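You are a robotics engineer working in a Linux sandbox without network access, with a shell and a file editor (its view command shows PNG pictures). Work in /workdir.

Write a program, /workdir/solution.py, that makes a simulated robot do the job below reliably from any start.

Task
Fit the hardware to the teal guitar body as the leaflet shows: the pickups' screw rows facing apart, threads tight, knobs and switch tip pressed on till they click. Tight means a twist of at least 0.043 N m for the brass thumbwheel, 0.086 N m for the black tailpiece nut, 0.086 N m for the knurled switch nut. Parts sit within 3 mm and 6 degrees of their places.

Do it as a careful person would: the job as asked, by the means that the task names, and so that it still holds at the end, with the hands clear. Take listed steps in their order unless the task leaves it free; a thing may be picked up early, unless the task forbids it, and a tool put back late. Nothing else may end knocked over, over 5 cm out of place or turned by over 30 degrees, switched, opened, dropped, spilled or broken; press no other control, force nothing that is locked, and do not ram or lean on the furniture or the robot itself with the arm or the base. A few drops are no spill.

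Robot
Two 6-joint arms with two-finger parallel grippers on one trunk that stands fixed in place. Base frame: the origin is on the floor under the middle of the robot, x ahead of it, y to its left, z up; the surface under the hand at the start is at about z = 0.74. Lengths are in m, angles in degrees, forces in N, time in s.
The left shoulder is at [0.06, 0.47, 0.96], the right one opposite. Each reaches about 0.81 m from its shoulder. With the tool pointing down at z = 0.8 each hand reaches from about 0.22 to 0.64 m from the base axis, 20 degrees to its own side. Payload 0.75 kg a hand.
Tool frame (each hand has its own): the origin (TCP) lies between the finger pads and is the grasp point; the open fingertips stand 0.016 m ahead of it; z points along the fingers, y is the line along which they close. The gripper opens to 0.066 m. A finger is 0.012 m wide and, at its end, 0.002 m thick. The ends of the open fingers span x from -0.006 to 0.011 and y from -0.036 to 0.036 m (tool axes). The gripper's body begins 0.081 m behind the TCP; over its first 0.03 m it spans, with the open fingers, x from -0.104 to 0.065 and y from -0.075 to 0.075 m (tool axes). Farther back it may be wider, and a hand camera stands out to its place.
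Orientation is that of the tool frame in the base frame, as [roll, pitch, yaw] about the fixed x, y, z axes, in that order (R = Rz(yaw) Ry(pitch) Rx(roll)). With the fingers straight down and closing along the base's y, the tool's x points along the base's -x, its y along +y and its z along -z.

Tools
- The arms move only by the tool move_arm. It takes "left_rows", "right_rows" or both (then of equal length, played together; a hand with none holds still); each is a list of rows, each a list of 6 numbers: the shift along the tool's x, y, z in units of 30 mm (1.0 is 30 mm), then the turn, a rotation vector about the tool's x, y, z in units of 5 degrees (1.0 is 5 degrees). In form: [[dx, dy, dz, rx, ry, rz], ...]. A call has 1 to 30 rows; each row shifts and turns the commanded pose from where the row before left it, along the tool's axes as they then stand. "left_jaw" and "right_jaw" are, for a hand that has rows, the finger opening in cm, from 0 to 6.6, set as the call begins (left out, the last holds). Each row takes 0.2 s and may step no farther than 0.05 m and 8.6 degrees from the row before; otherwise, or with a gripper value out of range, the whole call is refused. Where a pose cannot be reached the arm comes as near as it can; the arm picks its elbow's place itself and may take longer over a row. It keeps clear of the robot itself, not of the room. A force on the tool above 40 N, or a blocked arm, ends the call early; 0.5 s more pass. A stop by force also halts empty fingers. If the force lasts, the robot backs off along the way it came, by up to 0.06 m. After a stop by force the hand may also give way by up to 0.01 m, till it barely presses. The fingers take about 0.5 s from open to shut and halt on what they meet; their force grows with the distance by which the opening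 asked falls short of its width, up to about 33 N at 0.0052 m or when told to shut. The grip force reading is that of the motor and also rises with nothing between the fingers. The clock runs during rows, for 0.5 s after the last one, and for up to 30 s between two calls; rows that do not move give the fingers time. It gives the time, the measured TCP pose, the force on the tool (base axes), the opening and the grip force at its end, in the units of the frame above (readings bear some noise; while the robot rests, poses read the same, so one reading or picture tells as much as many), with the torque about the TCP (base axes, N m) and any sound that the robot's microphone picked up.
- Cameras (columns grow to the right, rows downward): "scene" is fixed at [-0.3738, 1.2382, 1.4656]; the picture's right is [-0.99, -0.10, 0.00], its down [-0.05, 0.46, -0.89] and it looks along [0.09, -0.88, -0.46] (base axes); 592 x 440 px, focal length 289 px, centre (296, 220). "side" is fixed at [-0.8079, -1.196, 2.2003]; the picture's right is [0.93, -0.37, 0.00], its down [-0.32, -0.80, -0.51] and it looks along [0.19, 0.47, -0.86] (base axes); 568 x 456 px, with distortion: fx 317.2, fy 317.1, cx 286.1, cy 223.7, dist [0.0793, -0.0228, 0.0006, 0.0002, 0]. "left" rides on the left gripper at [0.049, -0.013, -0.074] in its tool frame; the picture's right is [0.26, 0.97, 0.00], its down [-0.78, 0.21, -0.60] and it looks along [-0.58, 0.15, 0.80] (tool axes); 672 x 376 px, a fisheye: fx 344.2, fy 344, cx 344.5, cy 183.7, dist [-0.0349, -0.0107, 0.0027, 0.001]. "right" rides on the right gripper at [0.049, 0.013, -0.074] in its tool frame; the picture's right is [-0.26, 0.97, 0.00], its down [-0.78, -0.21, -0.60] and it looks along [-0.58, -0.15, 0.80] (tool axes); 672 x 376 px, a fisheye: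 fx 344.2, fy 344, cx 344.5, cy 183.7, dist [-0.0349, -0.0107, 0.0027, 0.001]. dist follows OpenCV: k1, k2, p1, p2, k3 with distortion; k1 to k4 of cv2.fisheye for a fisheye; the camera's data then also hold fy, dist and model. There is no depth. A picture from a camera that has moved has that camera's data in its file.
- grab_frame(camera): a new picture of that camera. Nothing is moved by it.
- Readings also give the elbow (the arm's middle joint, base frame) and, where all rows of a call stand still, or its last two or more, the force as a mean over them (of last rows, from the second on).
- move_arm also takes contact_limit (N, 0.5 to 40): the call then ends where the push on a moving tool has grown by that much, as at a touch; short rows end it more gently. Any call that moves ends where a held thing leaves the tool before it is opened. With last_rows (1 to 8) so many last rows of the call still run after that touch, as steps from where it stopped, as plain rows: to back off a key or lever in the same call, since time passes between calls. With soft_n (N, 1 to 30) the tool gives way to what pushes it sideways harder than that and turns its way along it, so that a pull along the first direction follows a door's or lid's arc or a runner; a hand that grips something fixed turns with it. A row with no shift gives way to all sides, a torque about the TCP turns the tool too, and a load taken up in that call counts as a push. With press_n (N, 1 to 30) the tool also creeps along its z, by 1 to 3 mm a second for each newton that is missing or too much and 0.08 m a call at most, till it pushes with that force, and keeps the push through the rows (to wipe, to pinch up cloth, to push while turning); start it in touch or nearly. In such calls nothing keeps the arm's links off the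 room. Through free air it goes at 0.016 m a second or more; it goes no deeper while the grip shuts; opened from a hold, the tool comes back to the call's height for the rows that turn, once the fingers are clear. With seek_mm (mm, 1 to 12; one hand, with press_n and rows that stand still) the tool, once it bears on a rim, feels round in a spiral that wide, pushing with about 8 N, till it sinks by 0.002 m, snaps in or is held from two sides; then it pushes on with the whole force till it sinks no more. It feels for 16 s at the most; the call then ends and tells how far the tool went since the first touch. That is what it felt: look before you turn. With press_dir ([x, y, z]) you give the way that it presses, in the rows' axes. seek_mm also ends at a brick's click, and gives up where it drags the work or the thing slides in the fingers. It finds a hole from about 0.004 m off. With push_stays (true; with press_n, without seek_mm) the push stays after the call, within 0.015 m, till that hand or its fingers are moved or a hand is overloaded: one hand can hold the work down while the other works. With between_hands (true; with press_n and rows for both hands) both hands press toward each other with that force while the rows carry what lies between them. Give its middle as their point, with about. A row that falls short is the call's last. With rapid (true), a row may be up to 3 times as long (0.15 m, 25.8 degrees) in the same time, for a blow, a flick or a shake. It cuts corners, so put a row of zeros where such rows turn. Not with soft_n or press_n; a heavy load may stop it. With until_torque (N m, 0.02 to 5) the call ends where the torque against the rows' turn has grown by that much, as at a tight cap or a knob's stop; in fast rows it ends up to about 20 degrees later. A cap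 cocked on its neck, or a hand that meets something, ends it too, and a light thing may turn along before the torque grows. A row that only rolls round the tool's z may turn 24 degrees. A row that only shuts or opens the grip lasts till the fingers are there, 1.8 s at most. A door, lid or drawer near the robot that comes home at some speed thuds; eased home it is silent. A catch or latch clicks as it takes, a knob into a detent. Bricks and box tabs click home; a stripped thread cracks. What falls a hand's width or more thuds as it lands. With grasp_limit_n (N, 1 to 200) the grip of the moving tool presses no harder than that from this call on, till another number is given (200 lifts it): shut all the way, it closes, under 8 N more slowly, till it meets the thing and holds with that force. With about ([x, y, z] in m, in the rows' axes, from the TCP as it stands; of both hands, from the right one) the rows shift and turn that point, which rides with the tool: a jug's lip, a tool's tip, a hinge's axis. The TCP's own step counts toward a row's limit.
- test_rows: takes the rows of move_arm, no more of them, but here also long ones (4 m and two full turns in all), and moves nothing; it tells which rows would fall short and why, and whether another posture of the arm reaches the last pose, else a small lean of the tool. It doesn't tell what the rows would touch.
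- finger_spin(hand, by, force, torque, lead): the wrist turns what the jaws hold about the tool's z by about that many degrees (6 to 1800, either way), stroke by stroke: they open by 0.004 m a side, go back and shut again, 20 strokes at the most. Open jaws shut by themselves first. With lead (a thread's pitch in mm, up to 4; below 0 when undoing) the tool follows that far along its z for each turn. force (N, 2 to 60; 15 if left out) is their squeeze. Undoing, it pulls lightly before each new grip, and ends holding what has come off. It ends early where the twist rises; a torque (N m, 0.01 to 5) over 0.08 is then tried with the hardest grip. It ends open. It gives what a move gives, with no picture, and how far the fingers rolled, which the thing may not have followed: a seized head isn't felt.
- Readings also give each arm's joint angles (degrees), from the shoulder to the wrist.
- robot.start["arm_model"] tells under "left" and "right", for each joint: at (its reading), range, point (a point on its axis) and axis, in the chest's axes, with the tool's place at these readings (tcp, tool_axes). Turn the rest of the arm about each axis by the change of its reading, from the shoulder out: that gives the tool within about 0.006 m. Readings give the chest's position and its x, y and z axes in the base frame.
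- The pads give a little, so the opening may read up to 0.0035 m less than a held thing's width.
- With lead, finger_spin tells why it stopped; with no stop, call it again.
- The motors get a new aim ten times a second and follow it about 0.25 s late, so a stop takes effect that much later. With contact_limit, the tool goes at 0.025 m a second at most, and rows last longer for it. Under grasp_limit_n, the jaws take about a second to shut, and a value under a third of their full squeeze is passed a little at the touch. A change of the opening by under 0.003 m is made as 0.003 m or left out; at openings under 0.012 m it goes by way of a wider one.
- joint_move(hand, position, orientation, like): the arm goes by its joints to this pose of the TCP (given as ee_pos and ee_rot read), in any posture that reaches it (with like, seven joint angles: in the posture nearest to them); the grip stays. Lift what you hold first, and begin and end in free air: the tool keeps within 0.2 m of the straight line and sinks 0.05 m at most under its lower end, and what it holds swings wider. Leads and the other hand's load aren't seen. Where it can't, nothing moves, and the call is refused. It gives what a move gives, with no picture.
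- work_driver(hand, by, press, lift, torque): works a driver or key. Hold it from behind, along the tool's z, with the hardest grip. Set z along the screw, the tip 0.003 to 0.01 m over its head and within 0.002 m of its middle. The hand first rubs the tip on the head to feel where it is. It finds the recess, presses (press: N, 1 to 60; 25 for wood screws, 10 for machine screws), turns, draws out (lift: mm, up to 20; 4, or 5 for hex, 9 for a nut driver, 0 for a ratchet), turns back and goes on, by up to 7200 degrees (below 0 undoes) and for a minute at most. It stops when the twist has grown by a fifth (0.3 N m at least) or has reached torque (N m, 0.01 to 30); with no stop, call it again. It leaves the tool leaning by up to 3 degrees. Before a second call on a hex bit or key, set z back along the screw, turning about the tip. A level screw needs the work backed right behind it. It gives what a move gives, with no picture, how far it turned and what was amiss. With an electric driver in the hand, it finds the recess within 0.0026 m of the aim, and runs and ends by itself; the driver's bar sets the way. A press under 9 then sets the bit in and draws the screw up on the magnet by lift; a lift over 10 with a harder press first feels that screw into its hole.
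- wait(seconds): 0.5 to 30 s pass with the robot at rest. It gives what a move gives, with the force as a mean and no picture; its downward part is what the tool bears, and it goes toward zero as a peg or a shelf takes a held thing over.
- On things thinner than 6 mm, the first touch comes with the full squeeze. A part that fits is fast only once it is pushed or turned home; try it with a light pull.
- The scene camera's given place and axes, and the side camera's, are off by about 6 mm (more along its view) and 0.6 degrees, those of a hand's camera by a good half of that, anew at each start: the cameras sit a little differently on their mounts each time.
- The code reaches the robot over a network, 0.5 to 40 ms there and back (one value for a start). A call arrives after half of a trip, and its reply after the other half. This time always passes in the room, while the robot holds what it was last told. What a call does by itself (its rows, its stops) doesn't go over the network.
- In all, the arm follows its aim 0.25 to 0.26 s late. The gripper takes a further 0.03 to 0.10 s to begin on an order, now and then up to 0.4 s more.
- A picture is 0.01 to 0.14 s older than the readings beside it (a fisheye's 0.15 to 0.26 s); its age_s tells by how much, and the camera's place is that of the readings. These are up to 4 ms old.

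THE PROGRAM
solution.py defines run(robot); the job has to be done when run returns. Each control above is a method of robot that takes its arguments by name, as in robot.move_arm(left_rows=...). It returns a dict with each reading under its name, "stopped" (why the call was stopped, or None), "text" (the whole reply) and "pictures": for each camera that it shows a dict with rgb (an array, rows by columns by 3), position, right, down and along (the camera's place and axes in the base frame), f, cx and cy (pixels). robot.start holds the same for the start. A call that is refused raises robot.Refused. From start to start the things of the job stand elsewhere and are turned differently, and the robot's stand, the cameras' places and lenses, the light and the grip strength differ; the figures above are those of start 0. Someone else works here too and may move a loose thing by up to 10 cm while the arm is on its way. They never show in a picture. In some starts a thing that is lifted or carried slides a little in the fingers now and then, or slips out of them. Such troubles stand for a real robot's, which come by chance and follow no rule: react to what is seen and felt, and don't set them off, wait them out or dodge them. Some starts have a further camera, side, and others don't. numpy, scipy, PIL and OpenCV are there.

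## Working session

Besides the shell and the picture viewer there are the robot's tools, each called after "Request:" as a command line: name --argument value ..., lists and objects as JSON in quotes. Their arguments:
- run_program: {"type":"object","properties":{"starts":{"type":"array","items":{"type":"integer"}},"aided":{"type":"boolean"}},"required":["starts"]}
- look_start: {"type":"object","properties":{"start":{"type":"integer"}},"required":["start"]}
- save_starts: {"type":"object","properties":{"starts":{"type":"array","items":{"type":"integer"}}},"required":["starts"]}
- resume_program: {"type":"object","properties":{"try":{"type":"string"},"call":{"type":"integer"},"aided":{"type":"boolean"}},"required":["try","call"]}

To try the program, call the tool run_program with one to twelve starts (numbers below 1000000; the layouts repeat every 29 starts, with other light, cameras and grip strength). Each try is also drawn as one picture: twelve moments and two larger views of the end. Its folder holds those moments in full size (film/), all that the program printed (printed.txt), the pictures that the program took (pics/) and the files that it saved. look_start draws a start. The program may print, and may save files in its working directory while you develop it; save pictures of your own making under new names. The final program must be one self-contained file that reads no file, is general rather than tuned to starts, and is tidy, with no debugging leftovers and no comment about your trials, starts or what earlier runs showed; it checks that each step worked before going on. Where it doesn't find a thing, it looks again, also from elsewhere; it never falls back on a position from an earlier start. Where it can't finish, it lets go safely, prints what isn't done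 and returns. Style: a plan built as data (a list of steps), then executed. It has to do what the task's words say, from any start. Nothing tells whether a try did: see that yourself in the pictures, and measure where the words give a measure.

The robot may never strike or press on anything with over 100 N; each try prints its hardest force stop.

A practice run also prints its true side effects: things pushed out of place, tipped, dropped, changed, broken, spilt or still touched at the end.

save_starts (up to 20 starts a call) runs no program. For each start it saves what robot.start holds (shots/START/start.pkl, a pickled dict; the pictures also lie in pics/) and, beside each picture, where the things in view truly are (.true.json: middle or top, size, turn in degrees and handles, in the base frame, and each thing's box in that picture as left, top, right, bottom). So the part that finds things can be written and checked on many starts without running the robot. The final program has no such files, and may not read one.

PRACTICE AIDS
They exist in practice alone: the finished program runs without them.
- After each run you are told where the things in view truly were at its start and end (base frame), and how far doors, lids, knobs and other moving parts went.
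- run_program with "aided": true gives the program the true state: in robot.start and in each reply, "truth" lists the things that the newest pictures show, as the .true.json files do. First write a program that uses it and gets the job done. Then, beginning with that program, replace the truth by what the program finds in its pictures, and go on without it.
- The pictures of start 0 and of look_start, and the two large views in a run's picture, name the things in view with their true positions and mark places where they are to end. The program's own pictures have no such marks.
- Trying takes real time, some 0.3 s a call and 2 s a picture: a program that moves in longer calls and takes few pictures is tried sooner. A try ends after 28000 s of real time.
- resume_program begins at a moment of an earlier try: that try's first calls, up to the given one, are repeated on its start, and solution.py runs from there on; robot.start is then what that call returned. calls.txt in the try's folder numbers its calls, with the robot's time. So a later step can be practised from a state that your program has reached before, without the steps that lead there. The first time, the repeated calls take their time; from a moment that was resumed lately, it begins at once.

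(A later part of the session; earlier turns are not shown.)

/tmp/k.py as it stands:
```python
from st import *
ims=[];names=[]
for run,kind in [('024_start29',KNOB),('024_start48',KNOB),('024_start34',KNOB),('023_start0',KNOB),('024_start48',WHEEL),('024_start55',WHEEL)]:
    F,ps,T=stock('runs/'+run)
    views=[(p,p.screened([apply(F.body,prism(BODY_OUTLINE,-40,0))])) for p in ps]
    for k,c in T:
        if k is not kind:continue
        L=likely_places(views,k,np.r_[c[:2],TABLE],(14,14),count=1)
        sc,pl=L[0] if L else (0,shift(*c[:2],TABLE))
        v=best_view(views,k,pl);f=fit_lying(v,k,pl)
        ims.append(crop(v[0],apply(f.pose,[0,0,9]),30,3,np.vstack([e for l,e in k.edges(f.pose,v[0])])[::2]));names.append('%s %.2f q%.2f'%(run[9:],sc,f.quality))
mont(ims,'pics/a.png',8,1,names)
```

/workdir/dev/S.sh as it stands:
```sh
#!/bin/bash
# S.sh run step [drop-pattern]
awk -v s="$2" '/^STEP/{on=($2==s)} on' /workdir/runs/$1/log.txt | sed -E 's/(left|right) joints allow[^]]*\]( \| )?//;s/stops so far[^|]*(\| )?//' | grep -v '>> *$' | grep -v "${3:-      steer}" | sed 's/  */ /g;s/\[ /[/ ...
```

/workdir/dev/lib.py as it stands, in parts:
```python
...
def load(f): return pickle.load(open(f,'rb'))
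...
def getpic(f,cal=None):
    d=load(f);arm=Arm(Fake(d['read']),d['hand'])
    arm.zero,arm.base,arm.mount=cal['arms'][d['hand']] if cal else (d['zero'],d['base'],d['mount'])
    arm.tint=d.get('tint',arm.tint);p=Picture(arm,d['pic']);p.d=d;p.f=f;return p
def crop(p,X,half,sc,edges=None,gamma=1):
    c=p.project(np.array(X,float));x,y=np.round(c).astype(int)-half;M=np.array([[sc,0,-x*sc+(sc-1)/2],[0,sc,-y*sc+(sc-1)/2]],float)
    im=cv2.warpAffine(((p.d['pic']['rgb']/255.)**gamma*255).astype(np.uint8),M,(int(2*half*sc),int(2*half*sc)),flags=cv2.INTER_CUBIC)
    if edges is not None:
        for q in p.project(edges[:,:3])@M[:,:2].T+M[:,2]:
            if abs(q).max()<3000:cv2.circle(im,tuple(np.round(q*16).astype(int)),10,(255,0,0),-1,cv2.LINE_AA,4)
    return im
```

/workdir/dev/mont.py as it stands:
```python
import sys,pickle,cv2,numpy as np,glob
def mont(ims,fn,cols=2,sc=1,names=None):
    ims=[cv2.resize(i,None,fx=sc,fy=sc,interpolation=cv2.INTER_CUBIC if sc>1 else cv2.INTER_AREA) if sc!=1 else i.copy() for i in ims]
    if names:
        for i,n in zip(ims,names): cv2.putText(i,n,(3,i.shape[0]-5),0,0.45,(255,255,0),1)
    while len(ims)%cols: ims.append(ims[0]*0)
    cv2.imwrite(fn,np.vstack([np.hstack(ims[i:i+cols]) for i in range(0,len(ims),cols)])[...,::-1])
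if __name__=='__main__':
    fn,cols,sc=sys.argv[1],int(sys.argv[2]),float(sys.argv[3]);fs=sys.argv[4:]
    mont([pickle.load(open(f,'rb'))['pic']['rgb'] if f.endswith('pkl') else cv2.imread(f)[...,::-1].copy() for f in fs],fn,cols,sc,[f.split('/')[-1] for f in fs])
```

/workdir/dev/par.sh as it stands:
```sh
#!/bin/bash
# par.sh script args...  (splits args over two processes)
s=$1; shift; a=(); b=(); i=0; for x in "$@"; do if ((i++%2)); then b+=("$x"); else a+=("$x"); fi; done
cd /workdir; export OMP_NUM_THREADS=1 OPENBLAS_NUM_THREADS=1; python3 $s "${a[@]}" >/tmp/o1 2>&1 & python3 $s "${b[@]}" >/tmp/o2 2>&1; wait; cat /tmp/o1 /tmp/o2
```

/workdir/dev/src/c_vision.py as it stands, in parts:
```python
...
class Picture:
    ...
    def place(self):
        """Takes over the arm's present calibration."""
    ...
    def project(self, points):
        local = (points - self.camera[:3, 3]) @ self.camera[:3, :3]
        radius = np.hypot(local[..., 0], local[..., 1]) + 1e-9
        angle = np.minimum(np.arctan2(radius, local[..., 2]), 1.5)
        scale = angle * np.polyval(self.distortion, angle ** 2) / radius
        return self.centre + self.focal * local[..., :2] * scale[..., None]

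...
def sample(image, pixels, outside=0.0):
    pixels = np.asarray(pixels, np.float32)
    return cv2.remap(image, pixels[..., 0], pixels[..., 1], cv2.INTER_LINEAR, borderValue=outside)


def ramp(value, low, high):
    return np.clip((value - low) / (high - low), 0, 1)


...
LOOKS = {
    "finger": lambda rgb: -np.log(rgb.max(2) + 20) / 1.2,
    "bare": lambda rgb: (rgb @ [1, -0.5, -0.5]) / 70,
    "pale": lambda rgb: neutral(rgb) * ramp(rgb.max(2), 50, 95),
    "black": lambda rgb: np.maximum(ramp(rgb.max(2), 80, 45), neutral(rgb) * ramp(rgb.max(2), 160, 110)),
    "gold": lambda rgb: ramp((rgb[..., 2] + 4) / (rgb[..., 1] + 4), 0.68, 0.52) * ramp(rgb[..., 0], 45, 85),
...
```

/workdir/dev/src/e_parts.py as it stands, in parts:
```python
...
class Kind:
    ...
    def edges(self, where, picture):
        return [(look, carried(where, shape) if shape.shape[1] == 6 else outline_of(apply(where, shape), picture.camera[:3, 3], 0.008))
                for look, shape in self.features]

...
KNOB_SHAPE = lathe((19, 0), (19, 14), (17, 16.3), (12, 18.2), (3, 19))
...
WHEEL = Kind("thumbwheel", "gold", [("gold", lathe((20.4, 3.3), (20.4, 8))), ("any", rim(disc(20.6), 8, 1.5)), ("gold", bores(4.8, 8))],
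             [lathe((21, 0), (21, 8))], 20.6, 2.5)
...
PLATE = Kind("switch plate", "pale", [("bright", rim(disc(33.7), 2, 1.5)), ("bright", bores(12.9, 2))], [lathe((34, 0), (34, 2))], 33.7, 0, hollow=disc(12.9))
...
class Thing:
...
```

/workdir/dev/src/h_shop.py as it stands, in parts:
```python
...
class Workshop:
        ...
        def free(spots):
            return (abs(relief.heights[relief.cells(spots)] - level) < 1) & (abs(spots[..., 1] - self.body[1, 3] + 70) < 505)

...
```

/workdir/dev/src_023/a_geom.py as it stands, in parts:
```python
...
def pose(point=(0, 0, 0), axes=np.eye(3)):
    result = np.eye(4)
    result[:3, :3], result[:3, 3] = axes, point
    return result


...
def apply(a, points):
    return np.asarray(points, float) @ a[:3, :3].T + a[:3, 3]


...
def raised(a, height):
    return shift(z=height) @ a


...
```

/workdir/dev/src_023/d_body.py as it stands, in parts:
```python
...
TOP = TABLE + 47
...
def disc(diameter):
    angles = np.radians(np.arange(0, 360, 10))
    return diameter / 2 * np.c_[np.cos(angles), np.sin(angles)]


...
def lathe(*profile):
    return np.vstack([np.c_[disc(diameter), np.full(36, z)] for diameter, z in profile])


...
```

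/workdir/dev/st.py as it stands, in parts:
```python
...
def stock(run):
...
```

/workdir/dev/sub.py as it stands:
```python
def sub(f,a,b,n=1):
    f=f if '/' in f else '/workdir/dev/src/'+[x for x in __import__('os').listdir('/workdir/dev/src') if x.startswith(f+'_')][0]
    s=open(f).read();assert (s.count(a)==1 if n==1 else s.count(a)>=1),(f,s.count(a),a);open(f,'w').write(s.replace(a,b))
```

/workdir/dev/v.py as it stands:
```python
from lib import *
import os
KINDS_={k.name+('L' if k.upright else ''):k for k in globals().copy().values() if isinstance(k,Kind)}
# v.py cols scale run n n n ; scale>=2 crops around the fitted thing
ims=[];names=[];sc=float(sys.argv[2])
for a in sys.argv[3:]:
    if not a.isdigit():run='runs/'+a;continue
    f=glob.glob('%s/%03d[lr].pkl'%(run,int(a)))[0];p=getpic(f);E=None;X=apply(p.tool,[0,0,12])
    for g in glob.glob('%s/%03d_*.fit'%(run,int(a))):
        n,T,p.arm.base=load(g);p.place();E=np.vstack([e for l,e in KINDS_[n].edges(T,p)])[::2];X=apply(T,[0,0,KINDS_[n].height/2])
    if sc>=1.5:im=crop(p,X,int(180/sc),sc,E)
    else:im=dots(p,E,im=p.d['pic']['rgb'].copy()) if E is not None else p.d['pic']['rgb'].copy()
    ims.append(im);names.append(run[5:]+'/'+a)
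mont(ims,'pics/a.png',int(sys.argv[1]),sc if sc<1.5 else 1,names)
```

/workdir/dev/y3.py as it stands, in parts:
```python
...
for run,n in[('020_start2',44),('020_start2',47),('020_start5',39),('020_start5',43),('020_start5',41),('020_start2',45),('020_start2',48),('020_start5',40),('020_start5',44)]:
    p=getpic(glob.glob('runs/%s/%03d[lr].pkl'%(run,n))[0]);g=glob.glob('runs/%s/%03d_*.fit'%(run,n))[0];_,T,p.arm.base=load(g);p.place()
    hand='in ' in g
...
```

View /workdir/pics/b.png

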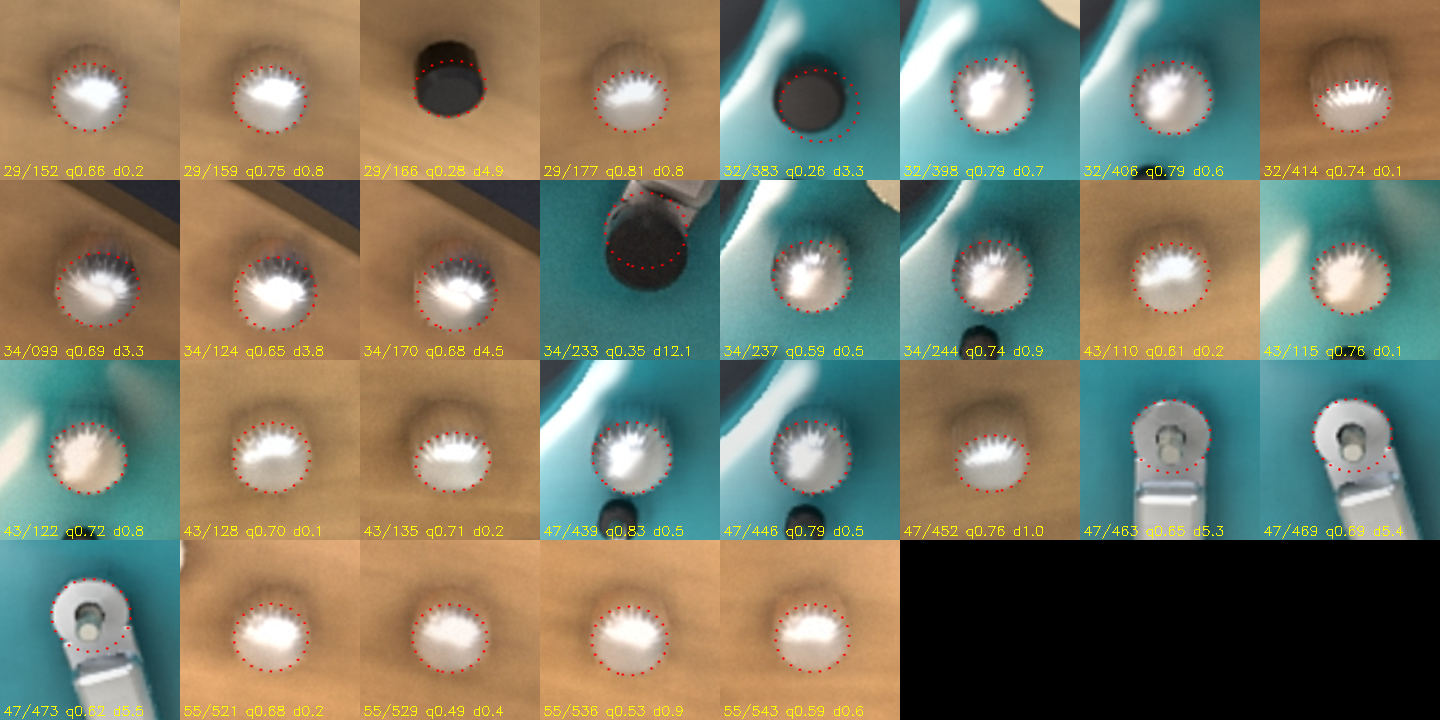

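View /workdir/pics/a.png

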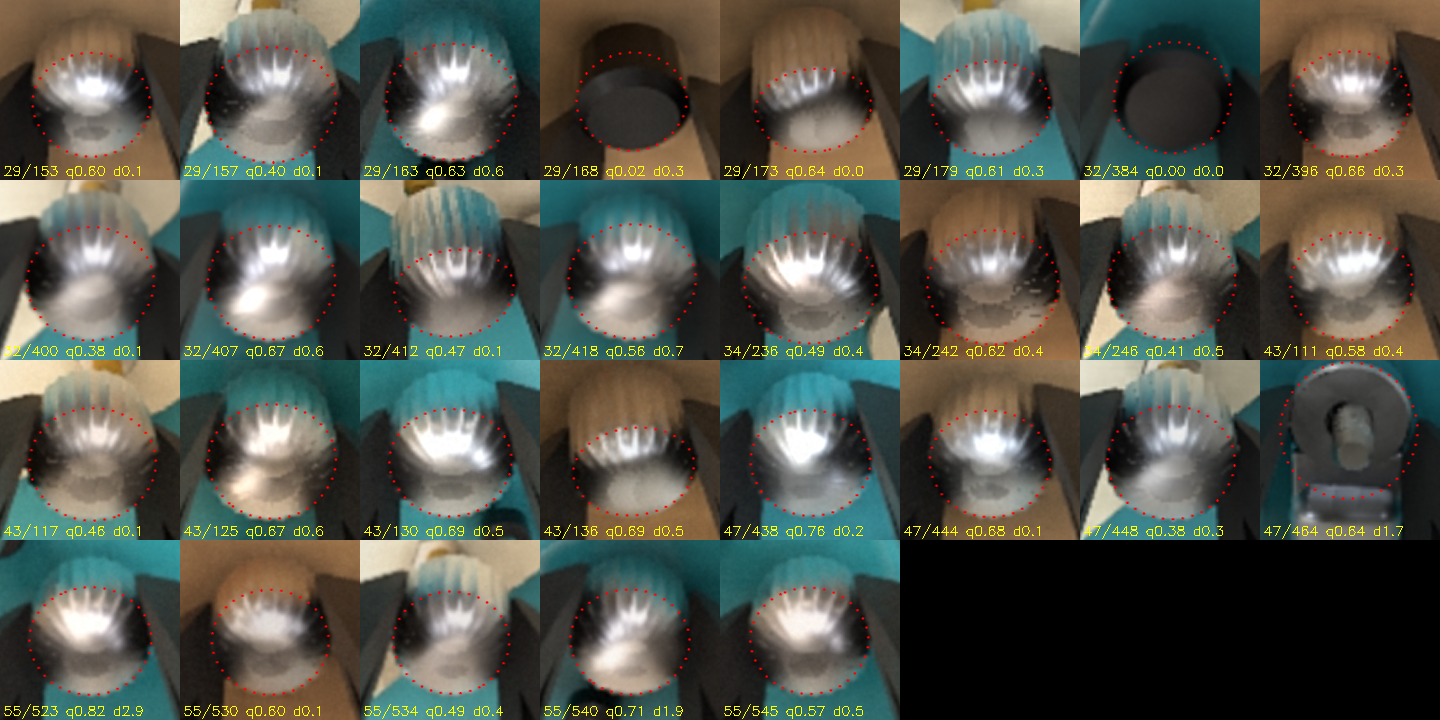

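```bash
cd /workdir; cat > /tmp/s.py <<'E'
from sub import sub
sub('e','''KNOB = Kind("knob", "pale", [("any", KNOB_SHAPE)], [KNOB_SHAPE], 19, 5, face=lathe((16.6, 14.5), (13, 17.6)))''',
'''KNOB = Kind("knob", "pale", [("chrome", lathe((18.4, 14.5), (17, 16.3), (12, 18.2), (3, 19))), ("any", KNOB_SHAPE)], [KNOB_SHAPE], 19, 5,
            face=lathe((16.6, 14.5), (13, 17.6)))''')
sub('c','''    "black": lambda''','''    "chrome": lambda rgb: LOOKS["pale"](rgb),
    "black": lambda''')
sub('c','''

def find_edges''','''PLAIN = {"any": 0.7, "chrome": 0.7}     # the share of the edges that show on mirroring parts


def find_edges''')
sub('c','(0.75 if look == "any" else 1)','PLAIN.get(look, 1)')
E
PYTHONPATH=dev:$PYTHONPATH python3 /tmp/s.py; cat > /tmp/k3.py <<'E'
from st import *
for run in sorted(glob.glob('runs/024_*')):
    F,ps,T=stock(run);o=[]
    for k,c in T:
        if k in(WHEEL,):
            for p in ps:
                X=np.r_[c[:2],748]+np.c_[disc(13),np.zeros(36)];px=p.project(X)[None]
                if sample(p.hidden,px,1).max()>0 or np.linalg.norm(X[0]-p.camera[:3,3])>330:continue
                r,g,b=np.median(sample(p.rgb,px)[0],0)*p.arm.tint
                if b/g>.5:o.append('%.0f/%.2f/%.2f'%(g,g/r,b/g))
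    w=[]
    for k,c in T:
        if k is PLATE:
            for p in ps:
                X=np.r_[c[:2],742]+np.c_[disc(24),np.zeros(36)];px=p.project(X)[None]
                if sample(p.hidden,px,1).max()>0 or np.linalg.norm(X[0]-p.camera[:3,3])>300:continue
                r,g,b=np.median(sample(p.rgb,px)[0],0)*p.arm.tint;w.append('%.0f/%.2f/%.2f'%(g,g/r,b/g))
    print(run[-2:],'wheel',*o,'plate',*w[:3])
E
PYTHONPATH=dev:$PYTHONPATH python3 /tmp/k3.py;  PYTHONPATH=dev:$PYTHONPATH python3 /tmp/k.py
```

```text
29 wheel 227/0.94/0.60 165/0.84/0.56 plate 248/1.00/0.90 244/0.99/0.92
32 wheel 252/0.98/0.58 plate 255/1.00/0.94 228/0.98/0.92 257/0.99/0.88
34 wheel 254/0.93/0.52 plate 254/0.97/0.89 268/0.98/0.87 251/0.95/0.85
36 wheel 193/0.89/0.53 plate 233/1.05/0.91 216/0.97/0.90 216/0.97/0.87
43 wheel 230/0.93/0.56 241/1.00/0.71 242/0.98/0.63 227/0.96/0.63 plate 160/0.87/0.82 245/1.00/0.94
47 wheel 133/0.76/0.56 plate 211/0.92/0.84 209/0.94/0.87 196/0.89/0.83
48 wheel 165/0.84/0.52 163/0.82/0.50 159/0.86/0.63 plate 212/0.97/0.87 233/1.00/0.91
55 wheel 133/0.81/0.74 plate 174/0.91/0.83 193/0.96/0.87
```

View /workdir/pics/a.png

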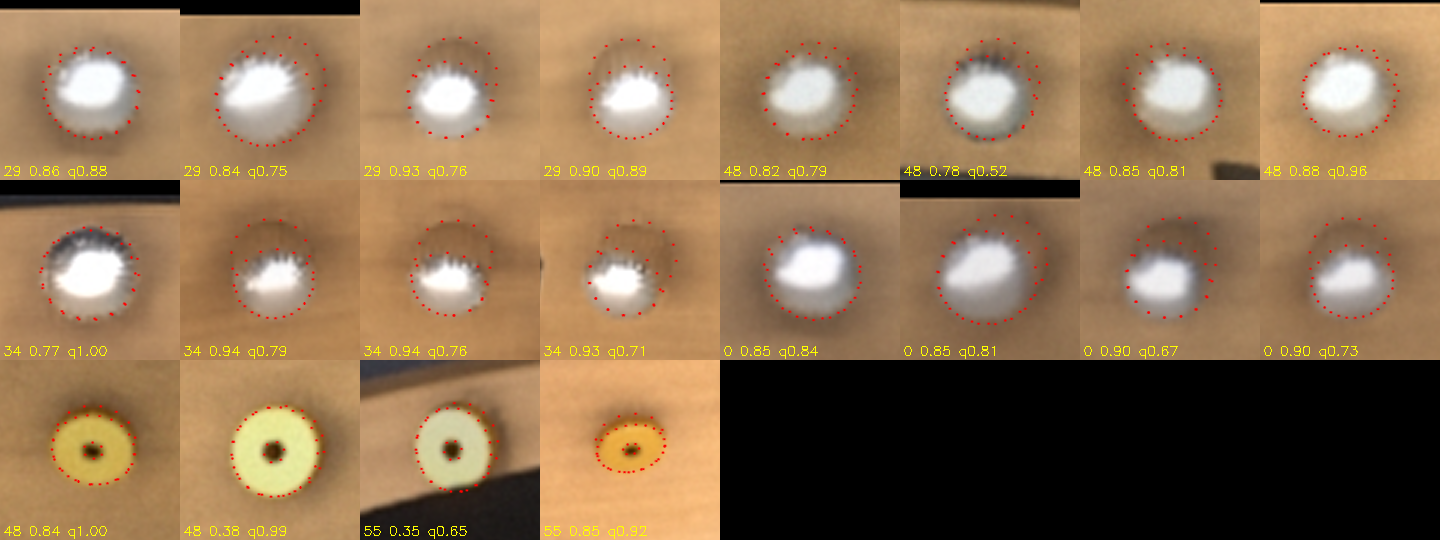

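```bash
cd /workdir; cat > /tmp/s.py <<'E'
from sub import sub
sub('c','''    "gold": lambda rgb: ramp((rgb[..., 2] + 4) / (rgb[..., 1] + 4), 0.68, 0.52) * ramp(rgb[..., 0], 45, 85),
''','''    "gold": golden,
''')
sub('c','''# How much each pixel''','''def golden(rgb):
    red, green, blue = rgb.transpose(2, 0, 1) + 4
    sheen = ramp(abs(green / red - 1), 0.14, 0.08) * ramp(blue / green, 0.85, 0.78) * ramp(green, 100, 140)
    return np.maximum(ramp(blue / green, 0.68, 0.52) * ramp(red, 49, 89), sheen)


# How much each pixel''')
sub('h','''            found.append((score * fitted.quality, Thing(kind, raised(fitted.pose, max(place[2, 3] - fitted.pose[2, 3], 0)), level == TOP)))
''','''            if free(fitted.pose[:2, 3]):
                thing = Thing(kind, raised(fitted.pose, max(place[2, 3] - fitted.pose[2, 3], 0)), level == TOP)
                found.append((score * fitted.quality, thing))
''')
E
PYTHONPATH=dev:$PYTHONPATH python3 /tmp/s.py; dev/par.sh dev/st.py runs/024_start{43,48,55,36} ; dev/S.sh 024_start36 10 '      steer' | head -20;  dev/S.sh 024_start36 9 '      steer' | tail -32
```

```text
024s43 20 20  |sw plat 0.80 0.34( jack) |output  0.60 0.10(knob) |thumbwh 0.88 0.79 0.21(h tip) |sw nut 0.65 0.20(knob) |cap nut 0.72 0.63 0.24? |sw tip 0.86 0.23 |knob 0.85 0.77 0.72 0.71 0.19?
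024s55 20 20  |sw plat 0.89 0.21? |output  0.59 0.10(knob) |thumbwh 0.82 0.61 0.20(h tip) |sw nut 0.90 0.29(knob) |cap nut 0.79 0.66 0.13? |sw tip 0.77 0.23 |knob 0.83 0.72 0.68 0.57 0.24?
024s48 20 20  |sw plat 0.60 0.15? |output  0.63 0.10(knob) |thumbwh 0.85 0.85 0.24(h tip) |sw nut 0.72 0.26(knob) |cap nut 0.79 0.76 0.12? |sw tip 0.84 0.41 |knob 0.84 0.70 0.69 0.41 0.12?
024s36 19 20  |sw plat 0.85 0.16? |output  0.67 0.11? |thumbwh 0.81 0.68 0.24? |sw nut 0.71 0.15(knob) |cap nut 0.79 0.72 0.11? |sw tip 0.78? 0.19? |knob 0.73 0.60 0.56 0.54 0.14?
STEP 10 output jack t1362
 leg right relay cost 3.9 lean 6 t1309 #820 gap 65.7 ff 0 F [12. 3. -2.] 
TROUBLE the left arm was stopped on its way: refused: row 12 steps farther than a row can; nothing moved t1364 #822 gap 24.7 ff 0 F [-3. 5. 3.] 
TROUBLE the left arm was stopped on its way: refused: row 12 steps farther than a row can; nothing moved t1367 #827 gap 24.7 ff 0 F [-3. 3. 2.] 
TROUBLE the left arm was stopped on its way: refused: row 12 steps farther than a row can; nothing moved t1370 #832 gap 24.7 ff 0 F [-2. 3. 2.] 
TROUBLE the left arm was stopped on its way: refused: row 12 steps farther than a row can; nothing moved t1374 #837 gap 24.7 ff 0 F [-2. 2. 2.] 
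TROUBLE the left arm was stopped on its way: refused: row 13 steps farther than a row can; nothing moved t1377 #842 gap 24.7 ff 0 F [-2. 1. 1.] 
TROUBLE the left arm was stopped on its way: refused: row 13 steps farther than a row can; nothing moved t1381 #847 gap 24.7 ff 0 F [-2. 2. 1.] 
TROUBLE the left arm was stopped on its way: refused: row 13 steps farther than a row can; nothing moved t1384 #852 gap 24.7 ff 0 F [-2. 1. 1.] 
FAILED 10 the output jack could not be fitted
 at [0.39 0.12 0.33 -0.4 1.49 0.08] t1342 #805 gap 25.8 ff 0 F [-4. 2. -4.] 
 shut [-0.25 0.67 -0.21 -0.32 1.35 0.48] t1343 #806 gap 16.0 ff 26 F [7. -4. -0.] 
 body [0.16 -0.65 0.24 0.02 0.05 -0.01] 47 47
 in hand p179 tailpiece nut [-2.6 0.7 -0.7 -0.2 37.8 -0.] 34/41
 over [-0.96 1.27 12.59 0.93 0.14 0.26] t1355 #815 gap 15.6 ff 26 F [-10. 8. 10.] 
 #816 >> left hand out of reach, approached as far as the arm can: row 10 (row 10: joint 6 at its end (1 is at the shoulder); short by 0.002 m and 11.0 degrees)
FAILED 9 Traceback (most recent call last):
 File "solution.py", line 1744, in run
 s.carry_out(st)
 ~~~~~~~~~~~^^^^
 File "solution.py", line 1635, in carry_out
 return self.fit_part(thing, step)
 ~~~~~~~~~~~~~^^^^^^^^^^^^^
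 File "solution.py", line 1614, in fit_part
 self.insert(arm, thing, place, step)
 ~~~~~~~~~~~^^^^^^^^^^^^^^^^^^^^^^^^^
 File "solution.py", line 1467, in insert
 arm.settle(self.holding_at(thing, place, deep), across=1.5, height=1.0, tries=2)
 ~~~~~~~~~~^^^^^^^^^^^^^^^^^^^^^^^^^^^^^^^^^^^^^^^^^^^^^^^^^^^^^^^^^^^^^^^^^^^^^^
 File "solution.py", line 313, in settle
 stopped = self.steer(way, rows=max(2, int(np.linalg.norm(way) / 3)))
 File "solution.py", line 280, in steer
 lead, shares = self.aim + sag - self.joints, np.linalg.inv(slopes)[:, :3]
 ~~~~~~~~~~~~~^^^^^^^^
 ainv = _umath_linalg.inv(a, signature=signature)
 raise LinAlgError("Singular matrix")
numpy.linalg.LinAlgError: Singular matrix

 truth [([-128.0, -54.0, 7.0], [0, 14], -155.0, 180)]
== saved 9 call 820
```

```bash
cd /workdir; cat > dev/w.py <<'E'
from lib import *
# w.py cols scale half run n n ... : crop around the fingertips, with fits
KINDS_={k.name+('L' if k.upright else ''):k for k in globals().copy().values() if isinstance(k,Kind)}
ims=[];names=[];sc=float(sys.argv[2]);half=int(sys.argv[3])
for a in sys.argv[4:]:
    if not a.isdigit():run='runs/'+a;continue
    p=getpic(glob.glob('%s/%03d[lr].pkl'%(run,int(a)))[0]);E=None
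    for g in glob.glob('%s/%03d_*.fit'%(run,int(a))):
        n,T,p.arm.base=load(g);p.place();E=np.vstack([e for l,e in KINDS_[n].edges(T,p)])[::2]
    ims.append(crop(p,apply(p.tool,[5,0,22]),half,sc,E,0.7));names.append(run[14:]+'/'+a)
mont(ims,'pics/a.png',int(sys.argv[1]),1,names)
E
python3 dev/w.py 4 1.8 100 024_start29 89 95 96 97 98 100 106 108
```

```text
(no output)
```

View /workdir/pics/a.png

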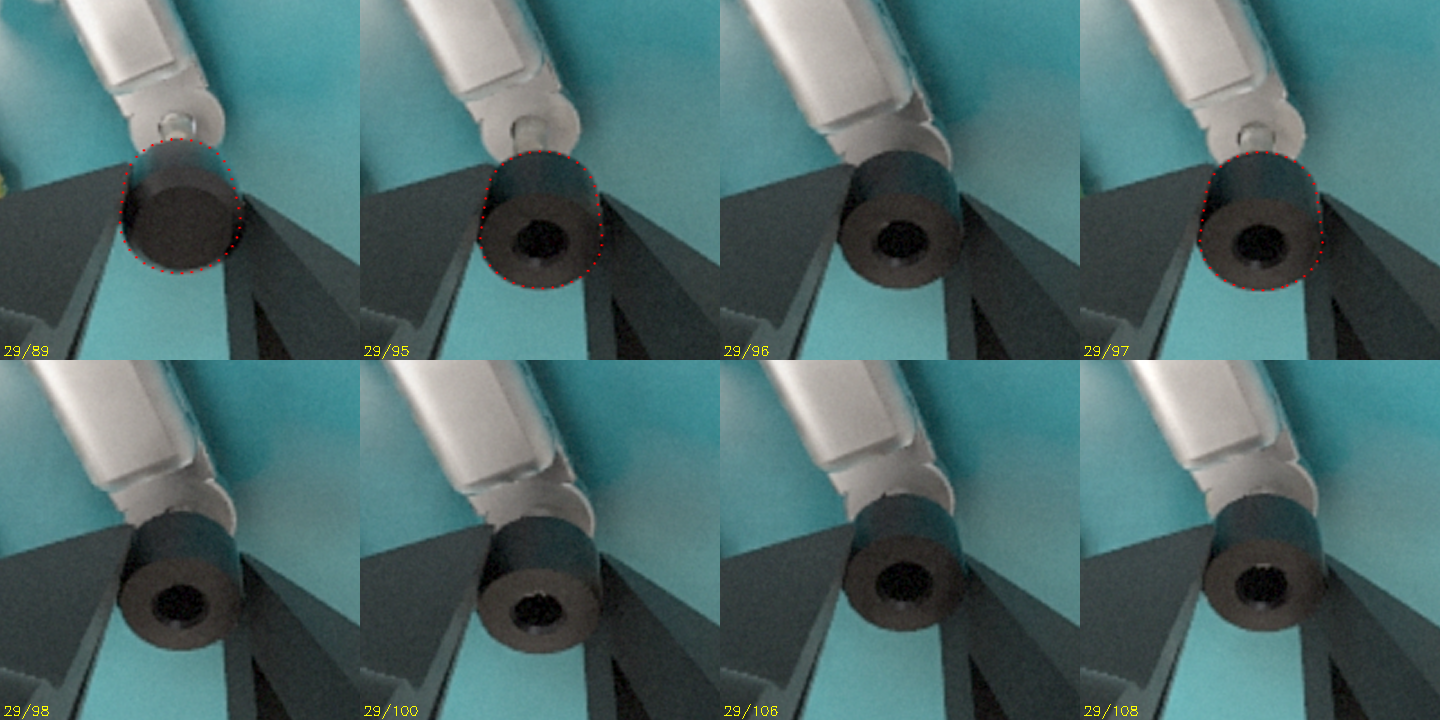

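```bash
cd /workdir; dev/S.sh 024_start29 8 'xxxx' | sed -n '/in hand p89/,/TROUBLE/p' | head -40; echo; dev/S.sh 024_start43 8 'xxxx' | sed -n '/ over/,/TROUBLE/p' | head -32; sed -n '463,477p' runs/024_start29/calls.txt | cut -c1-220
```

```text
 in hand p89 tailpiece nut [-0.4 -0.2 0.6 0. -0.1 0.] 32/51
 steer [-0.52 1.12 -1.45]
 steer [1.29 -0.55 1.11]
 steer [-0.71 -1.07 -0.43]
 steer [-0.42 0.4 -1.41]
 steer [-0.03 0.29 0.39]
 over [-0.11 -0.23 11.4 -0.07 -0.22 0.23] t848 #459 gap 16.8 ff 33 F [-14. 12. -2.] 
 steer [0.63 -0.07 1.54]
 steer [0.92 -0.26 1.43]
 in [-0.28 1.11 7.39 0.64 -0.2 0.18] t850 #461 gap 16.8 ff 33 F [12. -9. 10.] 
 steer [1.03 -0.45 1.92]
 steer [0.93 -0.45 2.02]
 down [-0.14 1.28 7.47 0.73 -0.19 0.28] t852 #463 gap 16.8 ff 32 F [1. 0. 6.] 
 strokes -96 -156 lean 0
 steer [-1.35 0.72 2.3]
 steer [-1.35 0.72 2.3]
 steer [3.54 -2.94 5.99]
 steer [1.43 -0.96 2.32]
 steer [1.43 -0.85 2.21]
 steer [1.34 -0.74 2.29]
 steer [1.36 -0.82 2.27]
 steer [1.36 -0.82 2.25]
 steer [1.27 -0.72 2.24]
 stroke 60 [0.42 1.04 1.5] -0.05 t871 #477 gap 5.7 ff 33 F [4. -2. 6.] 
TROUBLE the tailpiece nut is not in the fingers t871 #477 gap 5.7 ff 33 F [4. -2. 6.] 

 over [-0.29 -0.11 10.68 -0.8 -0.04 0.04] t849 #461 gap 16.7 ff 26 F [8. -7. 3.] 
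 steer [1. 0.01 1.49]
 steer [0.2 1.1 -0.37]
 in [-1.05 -0.65 5.65 -0.41 0.15 0.] t851 #463 gap 17.0 ff 26 F [8. -5. 3.] 
 down [-1.05 -0.65 5.65 -0.41 0.15 0.] t851 #463 gap 17.0 ff 26 F [8. -5. 3.] 
 strokes -105 -156 lean 0
 steer [-0.47 -1.25 2.37]
 steer [-0.57 -1.14 2.38]
 steer [-0.69 -1.04 2.46]
 steer [-0.6 -0.95 2.46]
 steer [-0.6 -0.75 2.46]
 steer [2.29 -0.02 2.67]
 steer [2.69 -0.24 2.47]
 steer [2.6 -0.14 2.47]
 steer [2.5 -0.14 2.47]
TROUBLE the fingers did not get around the tailpiece nut t868 #476 gap 27.5 ff 0 F [6. -2. 9.] 
 over [-0.13 -0.08 11.17 -0.82 -0.22 0.25] t907 #508 gap 16.7 ff 26 F [-14. 10. -0.] 
 steer [0.91 -0.36 2.26]
 steer [0.51 -1.77 1.12]
 in [1.24 1.19 7.15 -0.72 -0.32 0.14] t909 #510 gap 16.7 ff 26 F [13. -9. 7.] 
 steer [0.5 -1.68 1.51]
 steer [0.6 -1.68 1.51]
 down [1.15 1.25 7.03 -0.62 -0.42 0.13] t911 #512 gap 16.7 ff 26 F [13. -12. 9.] 
 strokes -105 -156 lean 0
 steer [-0.87 0.69 0.92]
 steer [-0.98 0.8 0.91]
 steer [2.76 -1.47 4.69]
 steer [1.54 0.01 1.32]
 steer [1.54 0.09 1.22]
 steer [1.53 0.09 1.12]
 steer [1.43 0.21 1.12]
 stroke 50 [1.14 0.51 0.92] -0.08 t928 #524 gap 17.0 ff 26 F [5. -1. 2.] 
463 852.3 s move_arm
464 853.5 s move_arm
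465 854.6 s move_arm
466 855.8 s move_arm
467 859.1 s move_arm
468 860.8 s move_arm
469 861.8 s move_arm
470 862.8 s move_arm
471 863.7 s move_arm
472 864.7 s move_arm
473 865.6 s move_arm
474 866.6 s move_arm
475 867.5 s move_arm
476 868.5 s move_arm
477 871.3 s move_arm
```

```bash
cd /workdir; F='      steer\|  body '; dev/S.sh 024_start32 17 "$F" | tail -8; dev/S.sh 024_start32 18 "$F" | head -24 | cut -c1-125; echo;  dev/S.sh 024_start55 17 "$F" | tail -22| cut -c1-125; dev/S.sh 024_start55 18 "$F" | head -30| cut -c1-125
```

```text
 shut [-1.13 1.5 -0.72 -0.14 -1.56 0.21] t2392 #1668 gap 30.2 ff 28 F [-9. -1. 4.] 
 in hand p430 switch plate [-0.5 -0. -0.3 -0. 0.4 0.] 66/84
 over [-0.05 -0.01 12.47 -0.68 0.03 -0.11] t2400 #1673 gap 30.2 ff 28 F [-19. -14. 1.] 
 in [0.29 0.56 8.08 -0.88 0.03 -0.22] t2401 #1675 gap 30.2 ff 28 F [-22. -17. 3.] 
 down [0.45 1.28 4.23 -0.38 -0.06 -0.23] t2403 #1677 gap 30.2 ff 28 F [8. 6. 10.] 
 released p431 switch plate [0. -1.7 -0.4 0.5 -0.1 -0.] 83/103
 truth [([147.0, 95.0, 1.0], [0, 2], -75.0, 0)]
== saved 17 call 1682
STEP 18 switch nut t0
 leg right last cost 4.6 lean 12 t2409 #1682 gap 66.0 ff 0 F [7. 6. 2.] 
 inspect p432 switch nut [-0.4 0.1 -0. -0. 0. -0.] 65/59
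 at [-0.38 -0.03 0.22 -0.08 0.73 0.11] t2417 #1688 gap 35.0 ff 0 F [14. 4. 2.] 
 shut [-0.72 -0.14 0.5 -0.08 0.53 0.11] t2419 #1689 gap 16.9 ff 28 F [12. 4. 2.] 
 in hand p433 switch nut [0.1 -0.1 -0.7 -0. -0.1 0.] 66/57
 in hand p434 switch nut [0.3 0.1 -0.5 0. -0.1 -0.] 66/58
 over [0.29 -0.05 10.27 0.37 -0.11 -0.01] t2427 #1696 gap 16.9 ff 28 F [-18. -13. 1.] 
 in [-0.07 0.5 5.77 0.37 -0.11 -0.01] t2429 #1698 gap 16.7 ff 28 F [17. 14. 6.] 
 down [-0.07 0.5 5.77 0.37 -0.11 -0.01] t2429 #1698 gap 16.7 ff 28 F [17. 14. 6.] 
 strokes -156 156 lean 4
 stroke 312 [0.15 0.62 -0.76] 0.01 t2448 #1707 gap 17.9 ff 28 F [14. 12. 10.] 
TROUBLE the fingers did not get around the switch nut t2455 #1710 gap 26.9 ff 0 F [8. 6. 5.] 
 relocated p436 switch nut [-3. 3.2 -0.1 -2. 5. 0.1] 65/121
 leg right last cost 2.9 lean 10 t2466 #1716 gap 65.9 ff 0 F [9. 5. 4.] 
 inspect p437 switch nut [3.3 0.7 -0. -0. 0. -0.] 26/58
TROUBLE the switch nut is not where it was t2470 #1718 gap 65.9 ff 0 F [20. 16. -3.] 
 relocated p439 switch nut [-1.4 -0.5 5.9 6. 8.4 0.] 108/129
 leg right last cost 2.8 lean 12 t2476 #1723 gap 65.9 ff 0 F [-12. -9. 0.] 
 inspect p440 switch nut [-1.4 -0.6 0. 0. -0.1 0.] 48/59
 at [-0. 0.07 -0.19 -0.21 -0.31 0.26] t2490 #1732 gap 34.9 ff 0 F [6. 5. 4.] 
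 shut [-1.86 -2.43 -0.88 0.21 -0.63 0.32] t2496 #1733 gap 11.1 ff 28 F [5. 3. 9.] 
TROUBLE the switch nut is not in the fingers t2496 #1733 gap 11.1 ff 28 F [5. 3. 9.] 
 relocated p442 switch nut [-2.5 -1.9 6.6 -5.6 26.9 -0.1] 83/126

STEP 17 switch plate t0
 leg right last cost 8.2 lean 23 t2387 #1689 gap 66.1 ff 0 F [13. 18. -2.] 
 inspect p554 switch plate [0.8 -0.1 -0.6 -0. 0. -0.] 103/103
 at [-0.67 -0.28 -0.66 -0.28 0.59 -0.05] t2396 #1695 gap 50.4 ff 1 F [14. 9. 6.] 
 shut [-0.07 -2.24 -1.79 0.21 0.19 -0.08] t2398 #1697 gap 0.0 ff 25 F [3. 3. 5.] 
TROUBLE the switch plate is not in the fingers t2398 #1697 gap 0.0 ff 25 F [3. 3. 5.] 
 spot switch plate 0.97
 leg right last cost 8.3 lean 23 t2407 #1702 gap 65.5 ff 0 F [17. 5. -2.] 
 inspect p556 switch plate [0.5 0.7 -0.8 0. 0. 0.] 103/103
 at [0.4 0.72 -0.13 -0.14 0.12 0.19] t2415 #1707 gap 49.6 ff 0 F [18. -0. 2.] 
 shut [0.36 0.2 -0.22 -0.21 0.24 -0.26] t2418 #1709 gap 30.5 ff 33 F [-3. -0. 3.] 
 in hand p557 switch plate [5.4 -0.2 1.1 -0.1 0.9 -0.] 86/86
 at [-0.24 -0.47 -0.19 0.46 0.72 0.35] t2421 #1713 gap 41.4 ff 0 F [22. 1. -5.] 
 shut [0.62 0.07 0.12 -0. 0.43 0.05] t2424 #1715 gap 30.2 ff 33 F [19. 0. 0.] 
 in hand p558 switch plate [-0.3 -0.1 0.1 -0. 0.9 -0.] 82/82
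 in hand p559 switch plate [-0. 0.2 -0.2 0. -2.2 0.] 71/82
 over [-0.3 0.37 11.55 -1.04 -0.16 0.51] t2442 #1726 gap 30.2 ff 33 F [-2. -3. -4.] 
 in [0.42 -0.19 5.95 -1.72 -0.44 0.86] t2444 #1728 gap 30.2 ff 32 F [11. 12. 0.] 
 down [0.71 0.16 0.49 -2.2 -0.63 1.15] t2445 #1729 gap 30.2 ff 33 F [10. 10. 2.] 
 released p560 switch plate [-0.1 0.2 -0.4 0.3 0. 0.] 77/103
 truth [([148.0, 95.0, 1.0], [0, 2], -172.0, 0)]
== saved 17 call 1734
STEP 18 switch nut t0
 leg right last cost 16.6 lean 28 t2450 #1734 gap 66.1 ff 0 F [18. 16. -4.] 
 inspect p561 switch nut [1. 1.4 -0.7 0. 0.1 -0.] 70/57
 at [0.51 -0.1 0.45 -0.45 0.31 0.28] t2470 #1745 gap 35.0 ff 0 F [0. 2. 2.] 
 shut [0.61 0.25 0.62 -0.55 0.41 0.28] t2472 #1746 gap 17.6 ff 33 F [0. 3. 2.] 
 in hand p562 switch nut [-0.3 -0.1 -0.6 0.1 -0.1 -0.] 71/57
 in hand p563 switch nut [0.4 0. -0.5 0.1 -0. -0.] 67/57
 over [0.38 -0.75 10.58 -0.81 -0.07 -0.53] t2487 #1757 gap 17.6 ff 32 F [-16. -15. 2.] 
 in [0.2 1.68 10.19 -0.71 -0.07 -0.55] t2488 #1758 gap 17.6 ff 33 F [-17. -16. 2.] 
 #1760 >> the right tool went since the first touch: [-0.0025, 0.0005, -0.0029]
 seek [-2.07 2.04 3.52 1.05 -0.06 -1.07] t2507 #1761 gap 16.8 ff 33 F [-5. -6. 6.] 
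 down [-0.69 0.86 3.3 0.56 -0.18 0.12] t2508 #1763 gap 16.8 ff 33 F [2. 4. 0.] 
 strokes -24 21 lean 20
 stroke 44 [0.99 0.21 -2.12] 0.15 t2520 #1771 gap 18.2 ff 34 F [15. 14. 7.] 
TROUBLE the fingers did not get around the switch nut t2524 #1774 gap 26.3 ff 0 F [-13. -11. 2.] 
 relocated p566 switch nut [-0.7 -1.5 6.2 -0.8 -1.4 0.] 131/125
 strokes -24 21 lean 20
 stroke 44 [-0.95 0.42 -1.13] 0.07 t2542 #1787 gap 18.2 ff 33 F [12. 10. 8.] 
 stroke 88 [-1.21 0.28 0.73] 0.18 t2546 #1790 gap 17.9 ff 33 F [17. 18. 4.] 
TROUBLE the fingers did not get around the switch nut t2553 #1796 gap 26.9 ff 0 F [-20. -17. 0.] 
 relocated p568 switch nut [-1.7 4. -0.5 1.9 2. -0.] 89/121
 leg right last cost 16.5 lean 30 t2561 #1802 gap 65.8 ff 0 F [-9. -9. 2.] 
 inspect p569 switch nut [-1.3 -1.6 1.3 -0. -0.1 0.] 52/58
 at [0.13 -0.04 0.66 0.02 -0.53 -0.02] t2570 #1808 gap 35.0 ff 0 F [-16. -15. 2.] 
 shut [0.12 0.19 0.9 0.37 -0.41 -0.28] t2572 #1809 gap 16.8 ff 33 F [-15. -14. 2.] 
 in hand p570 switch nut [-0.8 -0.3 -0.4 0. 0.2 -0.] 51/55
 in hand p571 switch nut [1. 0.1 -1.1 0. -0.5 -0.] 49/56
 over [-2.18 -1.76 7.03 -1.87 0.38 0.02] t2582 #1819 gap 16.8 ff 32 F [2. 9. -9.] 
 in [-1.72 -2.04 3.8 -1.78 0.46 0.21] t2584 #1821 gap 16.8 ff 33 F [-5. 2. -9.] 
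 down [-1.2 -1.55 3.19 -1.59 0.46 0.22] t2586 #1823 gap 16.8 ff 33 F [-15. -6. -8.] 
```

```bash
cd /workdir; dev/S.sh 024_start32 18 xxxx | sed -n '/strokes/,/TROUBLE/p' | head -14;  dev/S.sh 024_start55 18 xxxx | sed -n '/strokes/,/TROUBLE/p' | head -24; for s in 29 43 34; do dev/S.sh 024_start$s 18 '      steer\|  body\|in hand\|>>' | sed -n '/ over/,$p'| cut -c1-100; done; python3 dev/v.py 8 3 024_start32 435 436 437 438 439 441 442 024_start55 565 566 567 568 569 570 571
```

```text
 strokes -156 156 lean 4
 steer [1.1 -0.32 0.38]
 steer [0.17 0.93 1.6]
 steer [-0.11 0.45 -1.29]
 steer [0.26 -0.37 0.93]
 stroke 312 [0.15 0.62 -0.76] 0.01 t2448 #1707 gap 17.9 ff 28 F [14. 12. 10.] 
 steer [1.31 0.98 4.65]
 steer [1.7 1.18 4.25]
TROUBLE the fingers did not get around the switch nut t2455 #1710 gap 26.9 ff 0 F [8. 6. 5.] 
 strokes -24 21 lean 20
 steer [0.95 0.06 1.21]
 steer [-0.34 0.54 1.98]
 steer [0.12 0.86 0.2]
 stroke 44 [0.99 0.21 -2.12] 0.15 t2520 #1771 gap 18.2 ff 34 F [15. 14. 7.] 
 steer [1.46 -0.48 3.42]
 steer [1.57 0.22 4.23]
TROUBLE the fingers did not get around the switch nut t2524 #1774 gap 26.3 ff 0 F [-13. -11. 2.] 
 strokes -24 21 lean 20
 steer [0.1 0.85 1.98]
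 steer [1.48 0.54 1.48]
 steer [0.2 -0.77 -1.06]
 steer [-0.4 -1.27 -2.26]
 steer [-0.58 -0.37 -0.95]
 stroke 44 [-0.95 0.42 -1.13] 0.07 t2542 #1787 gap 18.2 ff 33 F [12. 10. 8.] 
 steer [-0.41 -0.86 0.17]
 stroke 88 [-1.21 0.28 0.73] 0.18 t2546 #1790 gap 17.9 ff 33 F [17. 18. 4.] 
 steer [2.6 2.04 5.58]
 steer [1.24 1.52 2.74]
 steer [-2.05 -1.59 -3.36]
 steer [-1.68 -1.35 -3.61]
 steer [1.65 1.82 7.26]
TROUBLE the fingers did not get around the switch nut t2553 #1796 gap 26.9 ff 0 F [-20. -17. 0.] 
 strokes -24 21 lean 20
 over [-0.13 -0.12 10.07 0.3 0.18 -0.13] t1713 #1005 gap 16.8 ff 33 F [-17. -12. 0.] 
 in [-0.53 0.24 6.86 0.3 0.28 -0.1] t1714 #1007 gap 16.8 ff 33 F [11. 7. 6.] 
 down [-0.5 0.35 6.76 0.4 0.28 -0.09] t1716 #1009 gap 16.8 ff 33 F [-10. -7. 4.] 
 strokes -156 156 lean 2
 stroke 311 [-0.32 -0.83 -0.85] 0.07 t1735 #1017 gap 17.7 ff 33 F [-12. -7. 3.] 
 stroke 622 [-0.11 -0.32 -0.84] 0.02 t1745 #1020 gap 16.5 ff 33 F [6. 4. 7.] 
 stroke 933 [0.19 0.39 -1.52] 0.03 t1756 #1022 gap 16.5 ff 33 F [17. 11. 7.] 
 stroke 1244 [0.21 -0.05 -1.47] -0.02 t1767 #1026 gap 17.7 ff 33 F [3. 2. 3.] 
 stroke 1556 [0.59 0.88 0.23] -0.01 t1778 #1030 gap 17.7 ff 33 F [0. 1. 4.] 
 stroke 1867 [0.3 0.32 -0.74] 0.03 t1793 #1034 gap 17.7 ff 33 F [22. 15. 3.] 
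 stroke 2178 [0.82 1.26 0.43] 0.02 t1808 #1037 gap 16.5 ff 33 F [-7. -4. 0.] 
 stroke 2251 T [0.01 0.63 0.88] -0.06 t1822 #1043 gap 16.5 ff 33 F [20. 14. 5.] 
 stroke 2252 T [-0.28 0.03 -0.01] -0.05 t1830 #1048 gap 17.7 ff 33 F [-2. -0. 0.] 
 stroke 2253 T [-0.36 0.01 0.28] 0.03 t1834 #1051 gap 17.4 ff 33 F [20. 14. 4.] 
 released p192 switch nut [-0.8 -0.1 -3.1 0.1 -0.4 0.] 44/54
 truth [([-130.0, 70.0, 9.0], [-3, 21], -66.0, 87)]
== saved 18 call 1055
 over [-0.32 0.82 11.67 0.23 -0.25 0.08] t1970 #1195 gap 17.0 ff 26 F [3. 2. 1.] 
 in [-0.6 -0.71 6.16 -0.46 -0.22 0.07] t1972 #1197 gap 16.7 ff 26 F [-20. -14. 0.] 
 down [-0.6 -0.71 6.16 -0.46 -0.22 0.07] t1972 #1197 gap 16.7 ff 26 F [-20. -14. 0.] 
 over [-0.1 0.1 10.67 -0.15 0.06 0.02] t1977 #1202 gap 16.7 ff 26 F [7. 5. 1.] 
 in [-1.02 -0.93 5.57 0.05 0.06 0.15] t1978 #1203 gap 16.7 ff 26 F [11. 8. 9.] 
 down [-1.02 -0.93 5.57 0.05 0.06 0.15] t1978 #1203 gap 16.7 ff 26 F [11. 8. 9.] 
 strokes -156 156 lean 0
 stroke 312 [-0.53 1.02 -0.65] 0.05 t1996 #1210 gap 18.0 ff 26 F [-3. -2. 6.] 
 stroke 623 [-0.79 -0.02 -2.4] 0.01 t2006 #1214 gap 18.0 ff 26 F [12. 8. 5.] 
 stroke 934 [-0.63 0.98 -0.89] -0.02 t2015 #1216 gap 17.7 ff 26 F [16. 12. 5.] 
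 stroke 1245 [-0.03 1.88 0.49] -0.02 t2025 #1219 gap 16.7 ff 26 F [-18. -14. 1.] 
 stroke 1556 [-1.5 -0.25 -2.23] 0.05 t2038 #1224 gap 16.7 ff 26 F [10. 9. 0.] 
 stroke 1867 [-1.32 0.18 -2.09] -0.0 t2055 #1230 gap 18.0 ff 26 F [-5. -5. -0.] 
 stroke 2178 [-0.92 0.96 -1.42] 0.07 t2071 #1234 gap 18.0 ff 26 F [-8. -7. 1.] 
 stroke 2207 T [-0.4 -0.15 0.08] -0.07 t2082 #1239 gap 16.7 ff 26 F [5. 4. 0.] 
 stroke 2210 T [-1. -0.06 -1.23] -0.14 t2086 #1242 gap 17.7 ff 26 F [-2. -1. 0.] 
 stroke 2212 T [-0.71 0.26 -1.92] 0.03 t2091 #1245 gap 17.3 ff 26 F [5. 4. -1.] 
 released p152 switch nut [-0.2 -0.3 0.3 0.1 -0.2 -0.] 51/59
 truth [([-111.0, -40.0, 16.0], [9, 22], 50.0, 0), ([-111.0, 42.0, 16.0], [9, 22], -126.0, 0)]
== saved 18 call 1249
 over [0.06 0.13 11.63 0.1 -0.13 -0.] t2058 #1234 gap 17.1 ff 33 F [6. 4. 4.] 
 in [0.22 -0.08 6.13 -0.1 -0.13 -0.1] t2059 #1235 gap 16.8 ff 33 F [-16. -12. 3.] 
 down [0.22 -0.08 6.13 -0.1 -0.13 -0.1] t2059 #1235 gap 16.8 ff 33 F [-16. -12. 3.] 
 strokes -156 156 lean 2
 stroke 311 [-0.59 -0.25 -2.39] 0.0 t2079 #1245 gap 17.6 ff 33 F [-20. -14. 0.] 
 stroke 623 [-0.7 -0.76 -2.6] 0.06 t2095 #1250 gap 16.7 ff 33 F [19. 15. 5.] 
 stroke 934 [-0.18 0.86 -0.19] 0.03 t2105 #1253 gap 16.7 ff 33 F [14. 10. 8.] 
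 stroke 1246 [-1.58 -1.15 -1.91] -0.0 t2118 #1258 gap 16.7 ff 33 F [-7. -5. 1.] 
 stroke 1557 [0.72 2.16 1.31] 0.06 t2133 #1265 gap 16.7 ff 33 F [-21. -13. -0.] 
 stroke 1868 [-0.09 0.56 -0.28] 0.02 t2153 #1270 gap 16.7 ff 33 F [3. 2. 9.] 
 stroke 2180 [0.02 0.45 -0.6] 0.02 t2171 #1274 gap 16.7 ff 33 F [8. 6. 2.] 
 stroke 2222 T [-0.28 -0.95 -0.19] -0.13 t2182 #1279 gap 16.7 ff 33 F [-5. -4. -0.] 
 stroke 2224 T [0.83 -0.15 0.89] -0.12 t2189 #1284 gap 16.5 ff 33 F [-23. -16. -4.] 
 stroke 2226 T [-0.77 -0.25 0.38] -0.22 t2196 #1289 gap 16.7 ff 33 F [-4. -5. 0.] 
 released p262 switch nut [0.9 0.1 2. -0. 0.1 -0.] 57/60
 truth [([-110.0, 43.0, 16.0], [9, 22], -72.0, 0), ([-111.0, -39.0, 16.0], [9, 22], -131.0, 0)]
== saved 18 call 1293
```

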